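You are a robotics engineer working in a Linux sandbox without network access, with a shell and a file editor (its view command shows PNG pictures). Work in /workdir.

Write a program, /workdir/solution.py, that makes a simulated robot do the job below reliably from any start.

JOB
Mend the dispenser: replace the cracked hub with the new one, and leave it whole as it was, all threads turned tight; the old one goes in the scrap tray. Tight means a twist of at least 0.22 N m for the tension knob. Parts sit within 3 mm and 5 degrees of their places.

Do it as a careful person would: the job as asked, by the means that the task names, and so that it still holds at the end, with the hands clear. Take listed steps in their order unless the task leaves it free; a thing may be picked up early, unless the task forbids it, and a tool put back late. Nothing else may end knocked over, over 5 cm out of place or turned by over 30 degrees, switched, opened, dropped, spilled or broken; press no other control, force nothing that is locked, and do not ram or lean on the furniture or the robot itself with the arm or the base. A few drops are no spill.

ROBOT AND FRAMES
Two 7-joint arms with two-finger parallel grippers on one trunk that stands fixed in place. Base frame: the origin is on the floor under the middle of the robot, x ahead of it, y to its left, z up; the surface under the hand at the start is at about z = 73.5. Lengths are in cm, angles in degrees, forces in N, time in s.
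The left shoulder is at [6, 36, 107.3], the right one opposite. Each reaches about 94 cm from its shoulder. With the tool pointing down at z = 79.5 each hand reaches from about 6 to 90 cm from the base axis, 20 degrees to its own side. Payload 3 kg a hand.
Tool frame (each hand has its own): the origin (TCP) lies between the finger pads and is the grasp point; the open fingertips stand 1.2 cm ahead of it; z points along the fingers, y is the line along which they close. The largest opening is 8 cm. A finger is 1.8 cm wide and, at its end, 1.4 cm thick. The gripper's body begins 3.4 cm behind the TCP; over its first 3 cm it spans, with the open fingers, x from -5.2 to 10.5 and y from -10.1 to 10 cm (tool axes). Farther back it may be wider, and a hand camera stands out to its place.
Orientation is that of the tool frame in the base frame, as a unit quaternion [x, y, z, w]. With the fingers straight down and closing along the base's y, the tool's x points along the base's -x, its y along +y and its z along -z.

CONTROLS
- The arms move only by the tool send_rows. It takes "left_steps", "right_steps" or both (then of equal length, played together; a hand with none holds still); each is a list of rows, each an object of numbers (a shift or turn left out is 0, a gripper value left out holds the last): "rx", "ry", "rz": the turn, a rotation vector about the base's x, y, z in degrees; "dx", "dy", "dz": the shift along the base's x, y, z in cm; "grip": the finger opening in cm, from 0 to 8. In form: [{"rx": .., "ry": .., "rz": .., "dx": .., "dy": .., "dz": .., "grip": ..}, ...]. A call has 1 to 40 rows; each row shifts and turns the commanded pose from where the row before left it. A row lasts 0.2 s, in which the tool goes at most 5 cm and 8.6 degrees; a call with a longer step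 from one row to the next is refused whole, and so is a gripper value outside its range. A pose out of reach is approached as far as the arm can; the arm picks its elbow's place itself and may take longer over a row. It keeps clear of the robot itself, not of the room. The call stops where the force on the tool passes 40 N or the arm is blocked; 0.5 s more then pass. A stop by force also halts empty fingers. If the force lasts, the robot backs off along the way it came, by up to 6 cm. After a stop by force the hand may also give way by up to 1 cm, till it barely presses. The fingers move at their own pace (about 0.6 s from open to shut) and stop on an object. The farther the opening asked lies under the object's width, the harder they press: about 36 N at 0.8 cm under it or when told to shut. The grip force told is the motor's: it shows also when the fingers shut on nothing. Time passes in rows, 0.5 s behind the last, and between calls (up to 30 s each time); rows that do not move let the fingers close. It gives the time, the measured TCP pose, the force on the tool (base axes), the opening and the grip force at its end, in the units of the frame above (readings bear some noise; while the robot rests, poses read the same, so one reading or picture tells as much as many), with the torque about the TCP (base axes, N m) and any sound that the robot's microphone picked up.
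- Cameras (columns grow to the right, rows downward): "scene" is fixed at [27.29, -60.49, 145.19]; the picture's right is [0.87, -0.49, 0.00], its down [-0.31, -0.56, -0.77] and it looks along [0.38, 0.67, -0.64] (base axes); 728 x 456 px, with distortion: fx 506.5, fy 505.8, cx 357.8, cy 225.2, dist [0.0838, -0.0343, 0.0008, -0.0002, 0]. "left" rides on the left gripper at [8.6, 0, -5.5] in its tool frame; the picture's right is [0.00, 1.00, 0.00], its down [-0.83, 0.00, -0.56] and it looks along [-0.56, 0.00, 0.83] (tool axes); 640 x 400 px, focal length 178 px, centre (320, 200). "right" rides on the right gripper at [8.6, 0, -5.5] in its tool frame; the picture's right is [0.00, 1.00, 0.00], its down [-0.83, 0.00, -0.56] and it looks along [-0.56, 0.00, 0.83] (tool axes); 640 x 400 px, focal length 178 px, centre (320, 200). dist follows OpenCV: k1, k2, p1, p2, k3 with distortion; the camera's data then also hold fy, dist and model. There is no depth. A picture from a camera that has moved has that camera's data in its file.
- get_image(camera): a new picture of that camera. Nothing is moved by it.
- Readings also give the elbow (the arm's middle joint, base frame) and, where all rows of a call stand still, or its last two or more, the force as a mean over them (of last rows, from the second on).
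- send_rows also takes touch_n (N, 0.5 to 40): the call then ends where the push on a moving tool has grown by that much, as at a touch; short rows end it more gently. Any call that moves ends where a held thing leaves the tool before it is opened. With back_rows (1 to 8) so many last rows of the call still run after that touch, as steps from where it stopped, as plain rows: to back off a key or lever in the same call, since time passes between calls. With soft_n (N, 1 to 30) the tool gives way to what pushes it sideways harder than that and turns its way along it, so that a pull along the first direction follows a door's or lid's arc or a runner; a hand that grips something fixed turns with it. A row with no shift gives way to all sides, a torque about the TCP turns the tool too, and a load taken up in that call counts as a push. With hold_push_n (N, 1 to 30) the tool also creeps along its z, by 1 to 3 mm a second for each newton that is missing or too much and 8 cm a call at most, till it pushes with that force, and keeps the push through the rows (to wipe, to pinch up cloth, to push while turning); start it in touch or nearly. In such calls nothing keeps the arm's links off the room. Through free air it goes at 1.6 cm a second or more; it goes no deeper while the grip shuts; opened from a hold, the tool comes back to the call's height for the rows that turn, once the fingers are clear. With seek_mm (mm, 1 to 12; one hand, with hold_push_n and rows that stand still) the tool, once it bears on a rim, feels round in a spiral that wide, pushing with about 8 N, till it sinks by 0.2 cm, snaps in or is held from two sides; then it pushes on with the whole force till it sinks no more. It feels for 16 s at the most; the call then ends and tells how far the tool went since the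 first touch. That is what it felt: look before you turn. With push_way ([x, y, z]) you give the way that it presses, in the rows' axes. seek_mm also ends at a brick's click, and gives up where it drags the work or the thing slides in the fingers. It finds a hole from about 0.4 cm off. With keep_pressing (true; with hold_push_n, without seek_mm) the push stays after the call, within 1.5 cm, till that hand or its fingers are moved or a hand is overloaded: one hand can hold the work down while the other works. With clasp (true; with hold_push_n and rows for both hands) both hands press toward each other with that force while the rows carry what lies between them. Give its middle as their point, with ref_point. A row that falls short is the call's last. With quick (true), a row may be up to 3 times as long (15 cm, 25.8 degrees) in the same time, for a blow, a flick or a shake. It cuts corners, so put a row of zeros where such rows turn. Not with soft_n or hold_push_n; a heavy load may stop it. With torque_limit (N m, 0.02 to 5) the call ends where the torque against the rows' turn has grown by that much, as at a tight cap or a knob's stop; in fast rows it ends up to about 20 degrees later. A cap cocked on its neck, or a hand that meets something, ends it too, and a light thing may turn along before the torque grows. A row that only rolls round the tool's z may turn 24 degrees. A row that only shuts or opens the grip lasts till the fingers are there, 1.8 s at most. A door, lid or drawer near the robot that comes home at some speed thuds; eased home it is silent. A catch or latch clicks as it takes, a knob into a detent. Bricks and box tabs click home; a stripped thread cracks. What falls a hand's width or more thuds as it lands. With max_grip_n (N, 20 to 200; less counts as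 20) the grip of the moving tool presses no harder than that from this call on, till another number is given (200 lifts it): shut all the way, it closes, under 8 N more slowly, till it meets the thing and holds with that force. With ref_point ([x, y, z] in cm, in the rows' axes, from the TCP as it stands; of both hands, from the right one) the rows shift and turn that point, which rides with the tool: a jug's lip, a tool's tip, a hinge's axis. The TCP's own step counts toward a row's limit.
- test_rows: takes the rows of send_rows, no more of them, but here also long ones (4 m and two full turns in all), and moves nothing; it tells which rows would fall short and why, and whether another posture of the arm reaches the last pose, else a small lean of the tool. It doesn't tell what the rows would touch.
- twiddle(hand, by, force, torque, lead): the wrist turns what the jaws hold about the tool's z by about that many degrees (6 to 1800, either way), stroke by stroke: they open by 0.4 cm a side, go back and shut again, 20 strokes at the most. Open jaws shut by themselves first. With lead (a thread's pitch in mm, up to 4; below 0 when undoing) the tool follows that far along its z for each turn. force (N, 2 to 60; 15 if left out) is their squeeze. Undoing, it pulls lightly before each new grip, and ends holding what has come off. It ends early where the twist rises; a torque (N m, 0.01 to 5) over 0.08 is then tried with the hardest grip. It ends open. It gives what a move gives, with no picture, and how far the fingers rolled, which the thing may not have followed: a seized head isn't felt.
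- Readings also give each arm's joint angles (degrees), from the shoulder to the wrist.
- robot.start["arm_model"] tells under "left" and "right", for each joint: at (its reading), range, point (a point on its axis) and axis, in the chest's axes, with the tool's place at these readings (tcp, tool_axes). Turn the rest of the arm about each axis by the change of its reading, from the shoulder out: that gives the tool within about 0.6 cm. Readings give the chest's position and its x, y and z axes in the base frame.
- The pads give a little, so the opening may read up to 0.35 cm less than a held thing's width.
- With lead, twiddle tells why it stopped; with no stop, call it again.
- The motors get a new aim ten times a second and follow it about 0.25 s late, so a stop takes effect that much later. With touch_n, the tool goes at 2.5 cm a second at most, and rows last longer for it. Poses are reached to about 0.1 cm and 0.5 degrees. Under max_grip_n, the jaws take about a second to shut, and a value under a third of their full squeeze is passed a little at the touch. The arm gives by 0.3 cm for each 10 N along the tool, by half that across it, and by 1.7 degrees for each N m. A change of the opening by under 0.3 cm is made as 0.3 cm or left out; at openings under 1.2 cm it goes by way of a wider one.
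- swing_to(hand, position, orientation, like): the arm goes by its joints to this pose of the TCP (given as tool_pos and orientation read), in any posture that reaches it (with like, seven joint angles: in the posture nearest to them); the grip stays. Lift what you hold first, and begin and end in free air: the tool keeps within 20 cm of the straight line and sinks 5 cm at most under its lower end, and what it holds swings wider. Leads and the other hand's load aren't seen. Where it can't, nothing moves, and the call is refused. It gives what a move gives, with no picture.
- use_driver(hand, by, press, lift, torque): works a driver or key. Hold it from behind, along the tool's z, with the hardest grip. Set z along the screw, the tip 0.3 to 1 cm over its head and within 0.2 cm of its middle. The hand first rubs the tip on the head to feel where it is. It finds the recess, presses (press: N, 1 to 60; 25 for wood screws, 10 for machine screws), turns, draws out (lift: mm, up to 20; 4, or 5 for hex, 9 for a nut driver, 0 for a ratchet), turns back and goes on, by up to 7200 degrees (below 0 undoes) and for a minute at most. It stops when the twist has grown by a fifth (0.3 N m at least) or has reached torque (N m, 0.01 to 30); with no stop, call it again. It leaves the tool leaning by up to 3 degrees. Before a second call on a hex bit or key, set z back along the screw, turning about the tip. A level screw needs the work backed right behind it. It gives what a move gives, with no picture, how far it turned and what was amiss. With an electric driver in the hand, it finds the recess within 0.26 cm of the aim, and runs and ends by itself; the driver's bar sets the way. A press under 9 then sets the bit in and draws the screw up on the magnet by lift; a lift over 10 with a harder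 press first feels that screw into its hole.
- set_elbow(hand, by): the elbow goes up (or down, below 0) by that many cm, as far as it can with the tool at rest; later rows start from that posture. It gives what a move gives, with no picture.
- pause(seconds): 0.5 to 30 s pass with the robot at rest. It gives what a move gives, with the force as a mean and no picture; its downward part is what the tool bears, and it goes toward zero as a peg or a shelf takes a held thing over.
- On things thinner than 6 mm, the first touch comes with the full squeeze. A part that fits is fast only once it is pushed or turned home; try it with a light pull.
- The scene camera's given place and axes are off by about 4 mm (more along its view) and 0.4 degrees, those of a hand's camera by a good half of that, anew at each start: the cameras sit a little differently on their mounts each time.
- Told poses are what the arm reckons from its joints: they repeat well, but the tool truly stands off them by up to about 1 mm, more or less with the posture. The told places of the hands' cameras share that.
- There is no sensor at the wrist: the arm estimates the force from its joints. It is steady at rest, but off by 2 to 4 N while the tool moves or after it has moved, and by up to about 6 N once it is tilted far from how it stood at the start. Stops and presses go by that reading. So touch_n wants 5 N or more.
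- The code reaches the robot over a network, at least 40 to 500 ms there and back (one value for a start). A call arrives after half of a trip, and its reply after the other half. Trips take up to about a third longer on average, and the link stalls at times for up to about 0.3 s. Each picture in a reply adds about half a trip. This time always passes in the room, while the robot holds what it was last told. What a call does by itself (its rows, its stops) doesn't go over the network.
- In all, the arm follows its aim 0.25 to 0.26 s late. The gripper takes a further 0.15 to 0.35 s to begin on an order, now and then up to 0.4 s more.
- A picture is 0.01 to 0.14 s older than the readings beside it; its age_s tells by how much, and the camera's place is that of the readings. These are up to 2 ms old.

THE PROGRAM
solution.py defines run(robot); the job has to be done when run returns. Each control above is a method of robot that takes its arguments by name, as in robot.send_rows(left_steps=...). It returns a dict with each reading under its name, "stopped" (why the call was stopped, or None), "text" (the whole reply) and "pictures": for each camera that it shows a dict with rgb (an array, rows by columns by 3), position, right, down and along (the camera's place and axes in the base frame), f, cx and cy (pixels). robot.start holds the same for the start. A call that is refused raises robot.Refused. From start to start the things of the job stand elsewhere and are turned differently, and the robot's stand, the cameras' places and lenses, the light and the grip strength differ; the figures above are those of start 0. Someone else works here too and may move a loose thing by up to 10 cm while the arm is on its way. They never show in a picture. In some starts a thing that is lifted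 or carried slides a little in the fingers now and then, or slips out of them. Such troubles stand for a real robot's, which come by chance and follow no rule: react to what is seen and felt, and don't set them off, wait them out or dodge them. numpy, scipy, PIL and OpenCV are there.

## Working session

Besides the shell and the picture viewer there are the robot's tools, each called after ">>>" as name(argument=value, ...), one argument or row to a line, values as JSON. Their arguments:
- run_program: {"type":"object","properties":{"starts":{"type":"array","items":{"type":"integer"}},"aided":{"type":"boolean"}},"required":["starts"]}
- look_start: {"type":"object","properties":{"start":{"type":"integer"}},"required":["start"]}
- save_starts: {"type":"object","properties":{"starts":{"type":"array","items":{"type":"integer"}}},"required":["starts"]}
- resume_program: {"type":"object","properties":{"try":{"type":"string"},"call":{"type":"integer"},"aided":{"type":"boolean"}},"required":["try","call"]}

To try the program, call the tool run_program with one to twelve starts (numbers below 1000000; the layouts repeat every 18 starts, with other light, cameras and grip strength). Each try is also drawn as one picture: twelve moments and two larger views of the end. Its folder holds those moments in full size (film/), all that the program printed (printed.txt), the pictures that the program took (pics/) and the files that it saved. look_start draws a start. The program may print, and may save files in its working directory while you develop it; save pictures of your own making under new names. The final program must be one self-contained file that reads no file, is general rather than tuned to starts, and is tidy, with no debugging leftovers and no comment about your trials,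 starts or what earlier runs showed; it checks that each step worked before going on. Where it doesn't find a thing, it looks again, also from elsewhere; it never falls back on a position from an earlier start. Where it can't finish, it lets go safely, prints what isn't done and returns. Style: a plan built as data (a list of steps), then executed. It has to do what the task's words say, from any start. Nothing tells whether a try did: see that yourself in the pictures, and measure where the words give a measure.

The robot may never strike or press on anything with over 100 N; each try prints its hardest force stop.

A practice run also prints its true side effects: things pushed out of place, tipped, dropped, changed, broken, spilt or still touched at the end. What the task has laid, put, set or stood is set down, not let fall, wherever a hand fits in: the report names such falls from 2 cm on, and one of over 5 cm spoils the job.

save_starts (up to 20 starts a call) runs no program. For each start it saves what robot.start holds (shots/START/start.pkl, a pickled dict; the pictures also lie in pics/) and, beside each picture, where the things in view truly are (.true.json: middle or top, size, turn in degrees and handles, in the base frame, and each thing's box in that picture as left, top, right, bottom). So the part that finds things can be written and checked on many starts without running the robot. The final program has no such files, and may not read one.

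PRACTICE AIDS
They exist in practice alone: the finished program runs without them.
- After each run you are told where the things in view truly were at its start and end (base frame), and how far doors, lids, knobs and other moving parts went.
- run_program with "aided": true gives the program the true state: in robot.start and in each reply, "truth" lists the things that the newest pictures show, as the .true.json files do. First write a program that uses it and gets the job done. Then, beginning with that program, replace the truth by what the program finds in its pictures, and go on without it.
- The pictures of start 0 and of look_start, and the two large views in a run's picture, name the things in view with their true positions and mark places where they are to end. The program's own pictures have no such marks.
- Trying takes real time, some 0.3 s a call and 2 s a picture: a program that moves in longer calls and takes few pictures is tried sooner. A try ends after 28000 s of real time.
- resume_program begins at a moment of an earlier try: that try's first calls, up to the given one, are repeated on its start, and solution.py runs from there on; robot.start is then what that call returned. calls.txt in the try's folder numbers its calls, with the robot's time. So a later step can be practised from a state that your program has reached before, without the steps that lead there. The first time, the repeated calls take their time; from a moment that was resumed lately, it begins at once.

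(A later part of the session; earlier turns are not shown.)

>>> run_program(
  starts=[5,7,9,11,12,13,14,15,16,17,1,0],
  aided=true,
)

```text
start 5: the program ran to its end; ended at 743 s after 232 calls; force stops 0; side effects: none; picture: runs/014_start5/film.png
truly, at the start (base frame, cm): dispenser foot middle [80.2, 32.2, 83.3], turned -134.0 degrees; hub middle [79.5, 13.2, 75.0], turned 175.0 degrees; green film roll middle [80.2, 32.2, 80.0], turned -134.0 degrees; black roll plug middle [80.2, 32.2, 83.3], turned -134.0 degrees; dispenser grip middle [80.2, 32.2, 88.5], turned -134.0 degrees; tension knob middle [80.2, 32.2, 93.6], turned -134.0 degrees; cracked hub middle [80.2, 32.2, 76.7], turned -134.0 degrees; scrap top [85.7, -7.2, 73.9], turned 62.0 degrees; scrap tray middle [85.7, -7.2, 75.2], turned 62.0 degrees
truly, at the end (base frame, cm): dispenser foot middle [80.1, 32.2, 83.3], turned -135.0 degrees; hub middle [80.2, 32.2, 76.7], turned -157.0 degrees; green film roll middle [80.2, 32.2, 80.0], turned -150.0 degrees; black roll plug middle [80.2, 32.2, 83.3], turned -150.0 degrees; dispenser grip middle [80.1, 32.2, 88.5], turned -16.0 degrees; tension knob middle [80.1, 32.2, 93.6], turned 105.0 degrees; cracked hub middle [86.1, -7.4, 75.4], turned -135.0 degrees; scrap top [85.7, -7.2, 73.9], turned 62.0 degrees

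start 7: the program ran to its end; ended at 674 s after 211 calls; force stops 0; side effects: none; picture: runs/014_start7/film.png
truly, at the start (base frame, cm): dispenser foot middle [64.2, 13.0, 83.3], turned -104.0 degrees; hub middle [79.3, 23.0, 75.0], turned 151.0 degrees; green film roll middle [64.2, 13.0, 80.0], turned -104.0 degrees; black roll plug middle [64.2, 13.0, 83.3], turned -104.0 degrees; dispenser grip middle [64.2, 13.0, 88.5], turned -104.0 degrees; tension knob middle [64.2, 13.0, 93.6], turned -104.0 degrees; cracked hub middle [64.2, 13.0, 76.7], turned -104.0 degrees; scrap top [66.0, -11.0, 73.9], turned -90.0 degrees; scrap tray middle [66.0, -11.0, 75.2], turned -90.0 degrees
truly, at the end (base frame, cm): dispenser foot middle [64.2, 13.0, 83.3], turned -79.0 degrees; hub middle [64.3, 13.0, 76.7], turned 135.0 degrees; green film roll middle [64.2, 13.0, 80.0], turned -109.0 degrees; black roll plug middle [64.2, 13.0, 83.3], turned -109.0 degrees; dispenser grip middle [64.2, 13.1, 88.5], turned -5.0 degrees; tension knob middle [64.2, 13.0, 93.6], turned -45.0 degrees; cracked hub middle [65.9, -11.2, 75.4], turned -114.0 degrees; scrap top [66.0, -11.0, 73.9], turned -90.0 degrees

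start 9: the program ran to its end; ended at 780 s after 244 calls; force stops 0; side effects: none; picture: runs/014_start9/film.png
truly, at the start (base frame, cm): dispenser foot middle [69.6, 21.2, 83.3], turned -121.0 degrees; hub middle [78.0, 6.6, 75.0], turned -13.0 degrees; green film roll middle [69.6, 21.2, 80.0], turned -121.0 degrees; black roll plug middle [69.6, 21.2, 83.3], turned -121.0 degrees; dispenser grip middle [69.6, 21.2, 88.5], turned -121.0 degrees; tension knob middle [69.6, 21.2, 93.6], turned -121.0 degrees; cracked hub middle [69.6, 21.2, 76.7], turned -121.0 degrees; scrap top [66.0, -11.0, 73.9], turned -90.0 degrees; scrap tray middle [66.0, -11.0, 75.2], turned -90.0 degrees
truly, at the end (base frame, cm): dispenser foot middle [69.5, 21.2, 83.3], turned -122.0 degrees; hub middle [69.6, 21.1, 76.7], turned 15.0 degrees; green film roll middle [69.6, 21.0, 80.0], turned -167.0 degrees; black roll plug middle [69.6, 21.1, 83.3], turned -168.0 degrees; dispenser grip middle [69.6, 21.1, 88.5], turned -36.0 degrees; tension knob middle [69.5, 21.2, 93.6], turned -62.0 degrees; cracked hub middle [65.8, -11.1, 75.4], turned -128.0 degrees; scrap top [65.9, -10.4, 73.9], turned -89.0 degrees
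While trying to put the cracked hub in the scrap tray: the left arm found something in the way of the cracked hub.
While trying to put the cracked hub in the scrap tray: the left arm found something in the way of the cracked hub.

start 11: the program ran to its end; ended at 775 s after 246 calls; force stops 0; side effects: none; picture: runs/014_start11/film.png
truly, at the start (base frame, cm): dispenser foot middle [69.2, 10.0, 83.3], turned -72.0 degrees; hub middle [79.7, -6.5, 75.0], turned -38.0 degrees; green film roll middle [69.2, 10.0, 80.0], turned -72.0 degrees; black roll plug middle [69.2, 10.0, 83.3], turned -72.0 degrees; dispenser grip middle [69.2, 10.0, 88.5], turned -72.0 degrees; tension knob middle [69.2, 10.0, 93.6], turned -72.0 degrees; cracked hub middle [69.2, 10.0, 76.7], turned -72.0 degrees; scrap top [66.0, -16.0, 73.9], turned -90.0 degrees; scrap tray middle [66.0, -16.0, 75.2], turned -90.0 degrees
truly, at the end (base frame, cm): dispenser foot middle [69.3, 10.0, 83.3], turned -87.0 degrees; hub middle [69.3, 10.0, 76.7], turned -82.0 degrees; green film roll middle [69.3, 10.0, 80.0], turned -102.0 degrees; black roll plug middle [69.3, 10.0, 83.3], turned -105.0 degrees; dispenser grip middle [69.3, 10.1, 88.5], turned 13.0 degrees; tension knob middle [69.3, 10.0, 93.6], turned -27.0 degrees; cracked hub middle [66.0, -16.6, 75.4], turned -73.0 degrees; scrap top [66.0, -16.0, 73.9], turned -90.0 degrees
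While trying to fit the roll: the roll has slipped out of the jaws.

start 12: the program ran to its end; ended at 699 s after 221 calls; force stops 0; side effects: none; picture: runs/014_start12/film.png
truly, at the start (base frame, cm): dispenser foot middle [64.2, 8.3, 83.3], turned -99.0 degrees; hub middle [85.5, 19.0, 75.0], turned 138.0 degrees; green film roll middle [64.2, 8.3, 80.0], turned -99.0 degrees; black roll plug middle [64.2, 8.3, 83.3], turned -99.0 degrees; dispenser grip middle [64.2, 8.3, 88.5], turned -99.0 degrees; tension knob middle [64.2, 8.3, 93.6], turned -99.0 degrees; cracked hub middle [64.2, 8.3, 76.7], turned -99.0 degrees; scrap top [66.0, -16.0, 73.9], turned -90.0 degrees; scrap tray middle [66.0, -16.0, 75.2], turned -90.0 degrees
truly, at the end (base frame, cm): dispenser foot middle [64.1, 8.4, 83.3], turned -109.0 degrees; hub middle [64.1, 8.3, 76.7], turned 67.0 degrees; green film roll middle [64.1, 8.3, 80.0], turned -151.0 degrees; black roll plug middle [64.1, 8.3, 83.3], turned -150.0 degrees; dispenser grip middle [64.1, 8.4, 88.5], turned 11.0 degrees; tension knob middle [64.1, 8.4, 93.6], turned 143.0 degrees; cracked hub middle [66.0, -16.3, 75.4], turned -104.0 degrees; scrap top [66.0, -16.0, 73.9], turned -90.0 degrees

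start 13: the program ran to its end; ended at 725 s after 211 calls; force stops 0; side effects: none; picture: runs/014_start13/film.png
truly, at the start (base frame, cm): dispenser foot middle [67.2, -1.6, 83.3], turned -73.0 degrees; hub middle [87.1, -10.4, 75.0], turned -88.0 degrees; green film roll middle [67.2, -1.6, 80.0], turned -73.0 degrees; black roll plug middle [67.2, -1.6, 83.3], turned -73.0 degrees; dispenser grip middle [67.2, -1.6, 88.5], turned -73.0 degrees; tension knob middle [67.2, -1.6, 93.6], turned -73.0 degrees; cracked hub middle [67.2, -1.6, 76.7], turned -73.0 degrees; scrap top [71.0, -26.0, 73.9], turned -90.0 degrees; scrap tray middle [71.0, -26.0, 75.2], turned -90.0 degrees
truly, at the end (base frame, cm): dispenser foot middle [67.0, -1.7, 83.3], turned -81.0 degrees; hub middle [67.0, -1.8, 76.7], turned -80.0 degrees; green film roll middle [67.0, -1.8, 80.0], turned -78.0 degrees; black roll plug middle [67.0, -1.8, 83.3], turned -78.0 degrees; dispenser grip middle [66.9, -1.8, 88.5], turned 129.0 degrees; tension knob middle [67.0, -1.7, 93.6], turned 156.0 degrees; cracked hub middle [70.7, -25.9, 75.4], turned -103.0 degrees; scrap top [71.0, -26.0, 73.9], turned -90.0 degrees

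start 14: the program ran to its end; ended at 728 s after 219 calls; force stops 0; side effects: none; picture: runs/014_start14/film.png
truly, at the start (base frame, cm): dispenser foot middle [72.4, 30.4, 83.3], turned -51.0 degrees; hub middle [69.0, 12.0, 75.0], turned 29.0 degrees; green film roll middle [72.4, 30.4, 80.0], turned -51.0 degrees; black roll plug middle [72.4, 30.4, 83.3], turned -51.0 degrees; dispenser grip middle [72.4, 30.4, 88.5], turned -51.0 degrees; tension knob middle [72.4, 30.4, 93.6], turned -51.0 degrees; cracked hub middle [72.4, 30.4, 76.7], turned -51.0 degrees; scrap top [71.0, -6.0, 73.9], turned -90.0 degrees; scrap tray middle [71.0, -6.0, 75.2], turned -90.0 degrees
truly, at the end (base frame, cm): dispenser foot middle [72.4, 30.4, 83.3], turned -53.0 degrees; hub middle [72.4, 30.3, 76.7], turned 13.0 degrees; green film roll middle [72.5, 30.3, 80.0], turned 38.0 degrees; black roll plug middle [72.4, 30.3, 83.3], turned 38.0 degrees; dispenser grip middle [72.4, 30.4, 88.5], turned 89.0 degrees; tension knob middle [72.4, 30.4, 93.6], turned 8.0 degrees; cracked hub middle [70.6, -6.2, 75.4], turned -87.0 degrees; scrap top [70.9, -5.7, 73.9], turned -90.0 degrees
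While trying to put the cracked hub in the scrap tray: the left arm found something in the way of the cracked hub.

start 15: the program ran to its end; ended at 673 s after 227 calls; force stops 0; side effects: none; picture: runs/014_start15/film.png
truly, at the start (base frame, cm): dispenser foot middle [70.4, 19.1, 83.3], turned -84.0 degrees; hub middle [74.3, 6.0, 75.0], turned 96.0 degrees; green film roll middle [70.4, 19.1, 80.0], turned -84.0 degrees; black roll plug middle [70.4, 19.1, 83.3], turned -84.0 degrees; dispenser grip middle [70.4, 19.1, 88.5], turned -84.0 degrees; tension knob middle [70.4, 19.1, 93.6], turned -84.0 degrees; cracked hub middle [70.4, 19.1, 76.7], turned -84.0 degrees; scrap top [71.0, -16.0, 73.9], turned -90.0 degrees; scrap tray middle [71.0, -16.0, 75.2], turned -90.0 degrees
truly, at the end (base frame, cm): dispenser foot middle [70.3, 19.1, 83.3], turned -92.0 degrees; hub middle [70.3, 19.1, 76.7], turned 134.0 degrees; green film roll middle [70.3, 19.0, 80.0], turned -76.0 degrees; black roll plug middle [70.2, 19.0, 83.3], turned -70.0 degrees; dispenser grip middle [70.3, 19.0, 88.5], turned 28.0 degrees; tension knob middle [70.3, 19.1, 93.6], turned 143.0 degrees; cracked hub middle [70.2, -16.3, 75.4], turned -83.0 degrees; scrap top [70.9, -15.8, 73.9], turned -90.0 degrees
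While trying to put the cracked hub in the scrap tray: the left arm found something in the way of the cracked hub.

start 16: the program ran to its end; ended at 847 s after 290 calls; force stops 0; side effects: none; picture: runs/014_start16/film.png
truly, at the start (base frame, cm): dispenser foot middle [66.6, 25.8, 83.3], turned -71.0 degrees; hub middle [73.1, 5.8, 75.0], turned -6.0 degrees; green film roll middle [66.6, 25.8, 80.0], turned -71.0 degrees; black roll plug middle [66.6, 25.8, 83.3], turned -71.0 degrees; dispenser grip middle [66.6, 25.8, 88.5], turned -71.0 degrees; tension knob middle [66.6, 25.8, 93.6], turned -71.0 degrees; cracked hub middle [66.6, 25.8, 76.7], turned -71.0 degrees; scrap top [61.0, -6.0, 73.9], turned -90.0 degrees; scrap tray middle [61.0, -6.0, 75.2], turned -90.0 degrees
truly, at the end (base frame, cm): dispenser foot middle [66.6, 25.7, 83.3], turned -77.0 degrees; hub middle [66.6, 25.7, 76.7], turned 46.0 degrees; green film roll middle [66.5, 25.6, 80.0], turned -14.0 degrees; black roll plug middle [66.6, 25.6, 83.3], turned -14.0 degrees; dispenser grip middle [66.6, 25.7, 88.5], turned -96.0 degrees; tension knob middle [66.6, 25.7, 93.6], turned 159.0 degrees; cracked hub middle [60.3, -5.9, 75.4], turned -95.0 degrees; scrap top [61.2, -5.8, 73.9], turned -90.0 degrees
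While trying to put the cracked hub in the scrap tray: the left arm found something in the way of the cracked hub.
While trying to put the cracked hub in the scrap tray: the left arm found something in the way of the cracked hub.
While trying to fit the grip: the grip has slipped out of the jaws.
While trying to screw the knob on tight: the knob is not where it was.

start 17: the program ran to its end; ended at 716 s after 221 calls; force stops 0; side effects: none; picture: runs/014_start17/film.png
truly, at the start (base frame, cm): dispenser foot middle [58.5, 6.0, 83.3], turned -84.0 degrees; hub middle [71.4, 2.4, 75.0], turned 49.0 degrees; green film roll middle [58.5, 6.0, 80.0], turned -84.0 degrees; black roll plug middle [58.5, 6.0, 83.3], turned -84.0 degrees; dispenser grip middle [58.5, 6.0, 88.5], turned -84.0 degrees; tension knob middle [58.5, 6.0, 93.6], turned -84.0 degrees; cracked hub middle [58.5, 6.0, 76.7], turned -84.0 degrees; scrap top [65.3, -16.6, 73.9], turned 21.0 degrees; scrap tray middle [65.3, -16.6, 75.2], turned 21.0 degrees; leaflet middle [90.2, 7.3, 86.8], turned -94.0 degrees
truly, at the end (base frame, cm): dispenser foot middle [58.4, 6.0, 83.3], turned -87.0 degrees; hub middle [58.3, 5.9, 76.7], turned 2.0 degrees; green film roll middle [58.4, 5.9, 80.0], turned -117.0 degrees; black roll plug middle [58.3, 5.9, 83.3], turned -117.0 degrees; dispenser grip middle [58.3, 6.0, 88.5], turned 13.0 degrees; tension knob middle [58.4, 6.0, 93.6], turned -32.0 degrees; cracked hub middle [65.4, -17.1, 75.4], turned -84.0 degrees; scrap top [65.3, -16.6, 73.9], turned 21.0 degrees
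While trying to fit the new hub: the new hub is not where it was.

start 1: the program ran to its end; ended at 785 s after 238 calls; force stops 0; side effects: none; picture: runs/014_start1/film.png
truly, at the start (base frame, cm): dispenser foot middle [67.1, 19.6, 83.3], turned -117.0 degrees; hub middle [74.8, 3.6, 75.0], turned -174.0 degrees; green film roll middle [67.1, 19.6, 80.0], turned -117.0 degrees; black roll plug middle [67.1, 19.6, 83.3], turned -117.0 degrees; dispenser grip middle [67.1, 19.6, 88.5], turned -117.0 degrees; tension knob middle [67.1, 19.6, 93.6], turned -117.0 degrees; cracked hub middle [67.1, 19.6, 76.7], turned -117.0 degrees; scrap top [74.8, -11.3, 73.9], turned 5.0 degrees
truly, at the end (base frame, cm): dispenser foot middle [67.0, 19.6, 83.3], turned -122.0 degrees; hub middle [67.0, 19.6, 76.7], turned -117.0 degrees; green film roll middle [67.0, 19.5, 80.0], turned -111.0 degrees; black roll plug middle [67.0, 19.5, 83.3], turned -40.0 degrees; dispenser grip middle [67.0, 19.6, 88.5], turned -14.0 degrees; tension knob middle [67.0, 19.6, 93.6], turned -69.0 degrees; cracked hub middle [75.0, -11.5, 75.4], turned -155.0 degrees; scrap top [74.7, -11.9, 73.9], turned 4.0 degrees
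While trying to put the cracked hub in the scrap tray: the left arm found something in the way of the cracked hub.

start 0: the program ran to its end; ended at 717 s after 225 calls; force stops 0; side effects: none; picture: runs/014_start0/film.png
truly, at the start (base frame, cm): dispenser foot middle [68.9, 11.0, 83.3], turned -103.0 degrees; hub middle [59.4, -11.6, 75.0], turned 144.0 degrees; green film roll middle [68.9, 11.0, 80.0], turned -103.0 degrees; black roll plug middle [68.9, 11.0, 83.3], turned -103.0 degrees; dispenser grip middle [68.9, 11.0, 88.5], turned -103.0 degrees; tension knob middle [68.9, 11.0, 93.6], turned -103.0 degrees; cracked hub middle [68.9, 11.0, 76.7], turned -103.0 degrees; scrap top [61.0, -26.0, 73.9], turned -90.0 degrees; scrap tray middle [61.0, -26.0, 75.2], turned -90.0 degrees
truly, at the end (base frame, cm): dispenser foot middle [69.0, 11.0, 83.3], turned -111.0 degrees; hub middle [69.0, 11.0, 76.7], turned 166.0 degrees; green film roll middle [69.1, 11.0, 80.0], turned -109.0 degrees; black roll plug middle [69.0, 11.0, 83.3], turned -109.0 degrees; dispenser grip middle [68.9, 11.0, 88.5], turned -11.0 degrees; tension knob middle [69.0, 11.0, 93.6], turned -53.0 degrees; cracked hub middle [61.3, -26.0, 75.4], turned -158.0 degrees; scrap top [60.8, -25.7, 73.9], turned -90.0 degrees
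While trying to put the cracked hub in the scrap tray: the left arm found something in the way of the cracked hub.
While trying to put the cracked hub in the scrap tray: the left arm found something in the way of the cracked hub.
```

```bash
cd /workdir; ls; wc -l src/*.py; ls runs | tail -30
```

```text
base0.py
build.sh
dev.py
devtail.py
e1.py
e2.py
e3.py
ed.py
mm.py
mont.py
pics
pr.sh
rl.py
runs
shots
solution.py
src
src_v13
start0
t1.py
t10.py
t11.py
t12.py
t13.py
t14.py
t15.py
t16.py
t17.py
t2.py
t3.py
t4.py
t5.py
t6.py
t7.py
t8.py
t9.py
tplan.py
v
  117 src/10_geom.py
  111 src/20_arm.py
  211 src/30_things.py
  389 src/40_vision.py
  122 src/50_hand.py
  165 src/60_bench.py
  247 src/70_planner.py
  398 src/80_job.py
   50 src/90_run.py
 1810 total
006_start0
007_start0
008_start0
009_start0
012_start0
012_start1
013_start10
013_start11
013_start12
013_start13
013_start2
013_start3
013_start4
013_start5
013_start6
013_start7
013_start8
013_start9
014_start0
014_start1
014_start11
014_start12
014_start13
014_start14
014_start15
014_start16
014_start17
014_start5
014_start7
014_start9
```

```bash
cd /workdir; cat src/10_geom.py src/20_arm.py src/30_things.py
```

```text
import copy
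from collections import Counter, namedtuple

import cv2
import numpy as np
from scipy.spatial.transform import Rotation

UP = np.array([0.0, 0.0, 1.0])
TABLE = 73.5
ROD_TIP = 19.6
HOVER = TABLE + 33


# ---------------------------------------------------------------- geometry

def unit(v):
    v = np.asarray(v, float)
    return v / np.maximum(np.linalg.norm(v, axis=-1, keepdims=True), 1e-9)


def heading(degrees):
    return np.array([np.cos(np.radians(degrees)), np.sin(np.radians(degrees)), 0.0])


def bearing(v):
    return float(np.degrees(np.arctan2(v[1], v[0])))


def angle_between(a, b):
    return float(np.degrees(np.arccos(np.clip(unit(a) @ unit(b), -1, 1))))


def ramp(x, low, high):
    return np.clip((x - low) / (high - low), 0, 1)


def turn(vector):
    """Rotation matrix of a rotation vector in radians."""
    return Rotation.from_rotvec(vector).as_matrix()


def turn_between(a, b):
    """The shortest rotation that takes direction a to direction b."""
    return turn(unit(np.cross(a, b)) * np.radians(angle_between(a, b)))


def at_height(p, z):
    return np.array([p[0], p[1], z], float)


def tool_axes(azimuth, tilt):
    """Jaws level, camera on the azimuth's side, fingers leaning that way by tilt from straight down."""
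    ahead, t = heading(azimuth), np.radians(tilt)
    z = ahead * np.sin(t) - UP * np.cos(t)
    x = ahead * np.cos(t) + UP * np.sin(t)
    return np.column_stack([x, np.cross(z, x), z])


class Pose:
    """A position with its axes as columns, or a stack of them."""

    def __init__(self, position, axes):
        self.position, self.axes = np.asarray(position, float), np.asarray(axes, float)

    @staticmethod
    def stack(poses):
        return Pose([p.position for p in poses], [p.axes for p in poses])

    def __getitem__(self, index):
        return Pose(self.position[index], self.axes[index])

    @property
    def azimuth(self):
        return bearing(np.cross(UP, self.axes[:, 1]))

    def shifted(self, shift):
        return Pose(self.position + shift, self.axes)

    def backed(self, by):
        return self.shifted(-by * self.axes[..., 2])

    def raised_to(self, z):
        return self.shifted(np.maximum(z - self.position[..., 2], 0)[..., None] * UP)

    def outer(self, local):
        """A pose given in this frame, in the base frame."""
        return Pose(self.position + self.axes @ local.position, self.axes @ local.axes)

    def inner(self, pose):
        """A pose given in the base frame, in this frame."""
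        return Pose((pose.position - self.position) @ self.axes, self.axes.T @ pose.axes)

    def place(self, spheres):
        """Spheres (x, y, z, radius) given in this frame, in the base frame."""
        centres = spheres[:, :3] @ np.swapaxes(self.axes, -1, -2) + self.position[..., None, :]
        return np.concatenate([centres, np.broadcast_to(spheres[:, 3:], centres.shape[:-1] + (1,))], -1)

    def way_to(self, other):
        """The shift and the rotation vector that lead to another pose."""
        return other.position - self.position, Rotation.from_matrix(other.axes @ np.swapaxes(self.axes, -1, -2)).as_rotvec()

    def distance_to(self, other):
        """How far another pose is, in cm and in degrees."""
        shift, spin = (np.linalg.norm(v, axis=-1) for v in self.way_to(other))
        return shift, np.degrees(spin)

    def towards(self, other, share):
        shift, spin = self.way_to(other)
        return Pose(self.position + shift * share, turn(spin * share) @ self.axes)

    def steps_to(self, other, step, degrees):
        """Evenly spaced poses up to another one."""
        shift, angle = self.distance_to(other)
        count = int(np.ceil(max(shift.max() / step, angle.max() / degrees, 1)))
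        return [self.towards(other, k / count) for k in range(1, count + 1)]


# ---------------------------------------------------------------- model of an arm

def hand_spheres(opening):
    """Spheres (x, y, z, radius) in the tool frame that cover the hand, its camera and the flange."""
    s = [(0, y, -5.5, 2.2) for y in np.linspace(-8.3, 8.3, 9)]
    s += [(0, y, -8.8, 2.8) for y in np.linspace(-7.6, 7.6, 7)]
    s += [(x, y, -3.6, 0.2) for x in (-1.6, 1.6) for y in np.linspace(-9.6, 9.6, 9)]
    s += [(x, y, z, 0.1) for x in (-5.1, -3) for y in (-1.5, 0, 1.5) for z in (-4.6, -8)]
    s += [(9.3, 0, -6.7, 1.9), (6.3, 0, -7.9, 0.8), (4, 0, -8.9, 0.8)]
    s += [(0, 0, -14, 5.0)]
    for side in (-1, 1):
        s += [(-1.5, 6 * side, -12.5, 2.4), (1.5, 6 * side, -12.5, 2.4), (0, 9 * side, -10.5, 1.8)]
        s += [(0, side * (opening / 2 + 0.7), 0.25, 0.95), (0, side * (opening / 2 + 1.8), -2.2, 1.1)]
    return np.array(s, float)


def finger_spheres(opening):
    """Spheres in the tool frame that cover the fingers as the hand's own camera sees them."""
    shape = [(x, 0.75, z, 0.75) for x in (-0.4, 0.4) for z in (0.7, -0.3)]
    shape += [(x, y, z, 0.9) for x in (-0.4, 0.5) for y, z in ((1.3, -0.3), (1.8, -1.3), (2.2, -2.2), (2.3, -3.1), (3.0, -3.1))]
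    return np.array([(x, side * (opening / 2 + y), z, r) for side in (-1, 1) for x, y, z, r in shape])


class Arm:
    """Kinematics and rough shape of one arm; all methods work on stacks of postures (degrees)."""

    def __init__(self, model, chest, chest_axes):
        frame = np.array(chest_axes, float).T
        self.zero = np.array(model["at"], float)
        self.low, self.high = np.array(model["range"], float).T
        self.points = np.array(model["point"]) @ frame.T + chest
        self.axes = unit(np.array(model["axis"]) @ frame.T)
        self.tcp = frame @ model["tcp"] + chest
        self.tool = Rotation.from_matrix(frame @ np.array(model["tool_axes"]).T).as_matrix()
        self.shoulder = self.points[0]
        self.cross = np.array([np.cross(np.eye(3), a) for a in self.axes])
        self.links, self.spheres = self._cover()

    def _cover(self):
        shoulder, elbow, wrist = self.points[[1, 3, 4]]
        along = self.axes[4] * np.sign(self.axes[4] @ (wrist - elbow))
        side, down = -np.sign(shoulder[1]) * self.axes[5], self.tool[:, 2]
        out = unit((self.tcp - wrist) - down * (down @ (self.tcp - wrist)))
        cover = [(2, shoulder + (self.points[2] - shoulder) * k, 7.5) for k in (0, 0.35, 0.7)]
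        cover += [(3, elbow + self.axes[3] * k, 7.0) for k in (-5, 5)]
        cover += [(4, wrist - along * a + side * b, r) for a, b, r in
                  ((31, 0, 6.5), (23, 0, 6.3), (17, 4.5, 5.5), (11, 8, 4.5), (5.5, 8.5, 4.5), (0, 7.5, 5.4), (0, 3.5, 5.4))]
        cover += [(5, wrist + out * a + down * b, r) for a, b, r in
                  ((0, 0, 5.6), (4.5, 0, 5.6), (8.8, 2, 5.0), (8.8, -3.8, 5.3))]
        return np.array([c[0] for c in cover]), np.array([[*c[1], c[2]] for c in cover])

    def chain(self, q):
        """Rotation and shift of every link against the posture that the model was given in."""
        angle = np.radians(np.atleast_2d(q) - self.zero)[..., None, None]
        each = np.eye(3) + np.sin(angle) * self.cross + (1 - np.cos(angle)) * (self.cross @ self.cross)
        offset = self.points - np.einsum("njab,jb->nja", each, self.points)
        rot, shift = each.copy(), offset.copy()
        for j in range(1, 7):
            shift[:, j] = shift[:, j - 1] + np.einsum("nab,nb->na", rot[:, j - 1], offset[:, j])
            rot[:, j] = rot[:, j - 1] @ each[:, j]
        return rot, shift

    def pose(self, q):
        rot, shift = self.chain(q)
        return Pose(rot[:, 6] @ self.tcp + shift[:, 6], rot[:, 6] @ self.tool)

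    def body(self, q):
        """Spheres that cover the links, shaped (postures, spheres, 4)."""
        rot, shift = self.chain(q)
        centres = np.einsum("nsab,sb->nsa", rot[:, self.links], self.spheres[:, :3]) + shift[:, self.links]
        return np.concatenate([centres, np.broadcast_to(self.spheres[:, 3:], centres.shape[:2] + (1,))], 2)

    def bulk(self, body, poses):
        """Of the spheres of the body those beyond the elbow, with a few large ones for the hand."""
        hand = np.array([(0, -5, -7, 6), (0, 5, -7, 6), (6, 0, -7, 5), (0, 0, -2, 4)], float)
        return np.concatenate([body[:, self.links > 3], poses.place(hand)], 1)

    def column(self):
        """Spheres that cover the column on which the shoulder sits."""
        return np.array([[*(self.shoulder - UP * down), 8.5] for down in (0, 9, 18, 27)])

    def slack(self, q):
        """Degrees left to the nearest end of a joint's range."""
        return np.minimum(q - self.low, self.high - q).min(-1)

    def solve(self, q, poses, rounds=3, relax=0.0):
        """Least joint motion from q to the poses, and what is left of the way (cm).

        With relax the elbow also drifts to where the joints are furthest from their ends.
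        """
        q = np.array(np.atleast_2d(q), float)
        for k in range(rounds + 1):
            rot, shift = self.chain(q)
            tcp = rot[:, 6] @ self.tcp + shift[:, 6]
            way, twist = Pose(tcp, rot[:, 6] @ self.tool).way_to(poses)
            miss = np.concatenate([way, 30 * twist], 1)
            if k == rounds:
                return q, np.linalg.norm(miss, axis=1)
            axis = np.einsum("njab,jb->nja", rot, self.axes)
            point = np.einsum("njab,jb->nja", rot, self.points) + shift
            jac = np.concatenate([np.cross(axis, tcp[:, None] - point), 30 * axis], 2)
            inverse = jac @ np.linalg.inv(jac.transpose(0, 2, 1) @ jac + 0.5 * np.eye(6))
            step = np.einsum("nja,na->nj", inverse, miss)
            if relax and k < rounds - 3:
                off = (2 * q - self.low - self.high) / (self.high - self.low)
                pull = -relax * (off ** 3 + off * np.array([0.2, 0, 0.7, 0, 0, 0, 0]))
                step += pull - np.einsum("nja,na->nj", inverse, np.einsum("nja,nj->na", jac, pull))
            step /= np.maximum(1, np.abs(step).max(1, keepdims=True) / 0.4)
            q = np.clip(q + np.degrees(step), self.low, self.high)


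# ---------------------------------------------------------------- the things

def lathe(*profile):
    """Points on a convex turned piece, from (radius, height) pairs."""
    a = np.linspace(0, 2 * np.pi, 56, endpoint=False)
    return np.vstack([np.column_stack([r * np.cos(a), r * np.sin(a), np.full(a.size, z)]) for r, z in profile])


def six_lobes(*profile):
    """Points on a piece with six rounded corners, from (radius, height) pairs."""
    a = np.radians(np.add.outer(np.arange(0, 360, 60), [-6.7, 0, 6.7]).ravel())
    return np.vstack([np.column_stack([r * np.cos(a), r * np.sin(a), np.full(a.size, z)]) for r, z in profile])


def rounded_box(length, width, height, radius):
    points = lathe((radius, 0), (radius, height))
    points[:, :2] += np.sign(points[:, :2]) * (np.array([length, width]) / 2 - radius)
    return points


class Thing:
    """A thing of known shape. Its origin is the middle of its underside, its z its axis as assembled.

    pieces: convex point sets that make up what is seen of it; solids: cylinders (radius, bottom, top)
    that contain it; bore: radius of its hole; rests: the tilts at which it can lie on the table;
    spins: for a thing that is not round, the turns about its axis from which to start fitting it.
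    place says what bears it: "table", "tray", "rod", "roll" or "hand"; or it is "lost".
    """

    def __init__(self, name, colour, pieces, solids=(), bore=0.0, rests=(0,), spins=()):
        self.name, self.colour, self.pieces, self.solids = name, colour, pieces, solids
        self.bore, self.rests, self.spins = bore, rests, spins
        self.height = max(p[:, 2].max() for p in pieces)
        self.radius = max(np.hypot(p[:, 0], p[:, 1]).max() for p in pieces)
        self.position, self.axes = None, np.eye(3)
        self.place = "table"

    @property
    def pose(self):
        return Pose(self.position, self.axes)

    @property
    def axis(self):
        return self.axes[:, 2]

    @property
    def middle(self):
        return self.point(self.height / 2)

    @property
    def tilt(self):
        return angle_between(self.axis, UP)

    def point(self, height):
        return self.position + self.axis * height

    def at(self, position, axes=None):
        """A copy at another pose."""
        other = copy.copy(self)
        other.position, other.axes = np.array(position, float), self.axes if axes is None else axes
        return other

    def on(self, place):
        """A copy that something else bears."""
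        other = copy.copy(self)
        other.place = place
        return other

    def reversed(self):
        """A copy turned end for end."""
        return self.at(self.point(self.height), self.axes * [1, -1, -1])

    def resting(self, middle, tilt=0.0, azimuth=0.0, floor=TABLE):
        """A copy that lies on the floor under middle, its axis leaning by tilt towards azimuth."""
        axes = turn(UP * np.radians(azimuth)) @ turn([0, np.radians(tilt), 0])
        lowest = min((p @ axes[2]).min() for p in self.pieces)
        return self.at(at_height(middle - axes[:, 2] * self.height / 2, floor - lowest), axes)

    def adopt(self, other):
        self.position, self.axes = other.position, other.axes

    def surfaces(self):
        return [p @ self.axes.T + self.position for p in self.pieces]

    def blockers(self):
        return self.surfaces()

    def floor(self, point):
        """The height at which something rests that comes down on it at that point."""
        return TABLE

    def distance(self, points):
        """Signed distance of points from it."""
        local = (points - self.position) @ self.axes
        across, along = np.hypot(local[..., 0], local[..., 1]), local[..., 2]
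        return np.min([outside(across - r, np.abs(along - (a + b) / 2) - (b - a) / 2) for r, a, b in self.solids], 0)


def outside(*gaps):
    """Signed distance from a solid, from the signed distances to its sides."""
    gaps = np.array(gaps)
    return np.linalg.norm(np.maximum(gaps, 0), axis=0) + np.minimum(gaps.max(0), 0)


# How the jaws take a part: the angle between the fingers and its axis, the height on its axis,
# how far ahead of the TCP that point lies, and the part's width there.
Grasp = namedtuple("Grasp", "angle height ahead width")


class Part(Thing):
    """A part that goes on the rod.

    seat: height of its underside over the table when fitted; fitting: the grasp that passes along the rod;
    waist: height and width at which it is taken when not upright; topple: tilt from which it rights itself.
    """

    def __init__(self, *shape, seat, fitting, waist, topple=0):
        super().__init__(*shape)
        self.seat, self.fitting, self.waist, self.topple = seat, fitting, waist, topple
        self.place = "rod"

    def spheres(self):
        """Spheres in its own frame that cover it."""
        centres = np.vstack([lathe(*[(radius - 0.4, z) for z in np.linspace(low + 0.4, top - 0.4, int((top - low) / 1.5) + 2)])[::7]
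                             for radius, low, top in self.solids])
        return np.column_stack([centres, np.full(len(centres), 0.5)])


class Plug(Part):
    """The plug, whose cone can't be seen while it sits in the roll."""
    IN_ROLL = 5.6

    def surfaces(self):
        return super().surfaces()[self.place in ("roll", "rod"):]


class Foot(Thing):
    ROD = lathe(*[(0.5, z) for z in np.linspace(1.2, ROD_TIP, 12)])[::4]

    def blockers(self):
        return self.surfaces() + [self.ROD @ self.axes.T + self.position]

    def floor(self, point):
        return TABLE + self.height * (np.linalg.norm((point - self.position)[:2]) < self.radius)


class Tray(Thing):
    HALF, FLOOR = np.array([7.0, 6.0]), 0.4

    def distance(self, points):
        local = (points - self.position) @ self.axes
        gaps = np.abs(local[..., :2]) - self.HALF
        wall = np.abs(outside(gaps[..., 0], gaps[..., 1]) + 0.2) - 0.2
        return outside(wall, local[..., 2] - self.height)

    def holds(self, point):
        return bool(np.all(np.abs((point - self.position) @ self.axes) < [*self.HALF, self.height + 1]))

    def floor(self, point):
        return TABLE + self.FLOOR * self.holds(point)


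class Leaflet(Thing):
    """The leaning board. Its origin is the middle of its lower edge and its x points behind it."""
    HALF, LEAN, TOP, DEPTH = 21.0, 14.0, 26.3, 19.3

    def __init__(self):
        board = np.array([[k * self.LEAN, y, k * self.TOP] for k in np.linspace(0, 1, 8)
                          for y in np.linspace(-self.HALF, self.HALF, 10)])
        super().__init__("leaflet", "paper", [board])

    def distance(self, points):
        x, y, z = np.moveaxis((points - self.position) @ self.axes, -1, 0)
        front = (z * self.LEAN - x * self.TOP) / np.hypot(self.LEAN, self.TOP)
        return outside(np.maximum(np.maximum(front, z - self.TOP), x - self.DEPTH), np.abs(y) - self.HALF)

    def screens(self, eye, points):
        """Whether the board stands between the eye and each of the points."""
        e, p = (eye - self.position) @ self.axes, (points - self.position) @ self.axes
        normal = np.array([-self.TOP, 0, self.LEAN])
        share = (e @ normal) / ((e - p) @ normal + 1e-9)
        hit = e + (p - e) * share[:, None]
        return (share > 0) & (share < 1) & (np.abs(hit[:, 1]) < self.HALF + 1) & (hit[:, 2] > -1) & (hit[:, 2] < self.TOP + 1)


def make_things():
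    hub = [lathe((3, 0), (3, 1)), lathe((1.8, 1), (1.8, 2.2), (1.53, 3))], [(3, 0, 1), (1.8, 1, 3)], 0.58, (0, 121, 180)
    hub_handling = dict(seat=1.7, fitting=Grasp(67, 2.55, 0.45, 3.55), waist=(0.5, 5.95), topple=26)
    knob_head = np.vstack([six_lobes((1.95, 1.1), (2.19, 1.33), (2.19, 2.44)), lathe((1.81, 2.72))])
    things = [
        Leaflet(),
        Foot("foot", "blue", [lathe((6.5, 0), (6.5, 1.0), (6.35, 1.2))], [(6.5, 0, 1.2), (0.5, 0, ROD_TIP)]),
        Tray("tray", "black", [rounded_box(14, 12, 3.5, 1.2)], spins=(0,)),
        Part("new hub", "orange", *hub, **hub_handling),
        Part("cracked hub", "grey", *hub, **hub_handling),
        Part("roll", "film", [lathe((2.7, 0), (2.7, 7.6))], [(2.7, 0, 7.6)], 0.0, (0, 90),
             seat=2.7, fitting=Grasp(78, 6.4, 0.3, 5.3), waist=(4.8, 5.3)),
        Plug("plug", "black", [lathe((1.53, 0), (1.8, 0.8), (1.8, 2)), lathe((2.8, 2), (2.8, 3))],
             [(1.8, 0, 2), (2.8, 2, 3)], 0.58, (0, 58, 180),
             seat=8.3, fitting=Grasp(67, 2.7, 0.45, 5.55), waist=(2.5, 5.55), topple=10),
        Part("grip", "yellow", [lathe((1.7, 0), (1.7, 7.5))], [(1.7, 0, 7.5)], 0.68, (0, 90),
             seat=11.3, fitting=Grasp(0, 6.2, 0, 3.35), waist=(5.2, 3.35)),
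        Part("knob", "red", [lathe((1.17, 0), (1.17, 1.1)), knob_head],
             [(1.2, 0, 1.1), (2.2, 1.1, 2.7)], 0.0, (0, 54, 180), (0, 20, 40),
             seat=18.8, fitting=Grasp(0, 2.3, 0, 4.1), waist=(1.95, 4.1), topple=8),
    ]
    things = {t.name: t for t in things}
    things["new hub"].place, things["plug"].place = "table", "roll"
    return things
```

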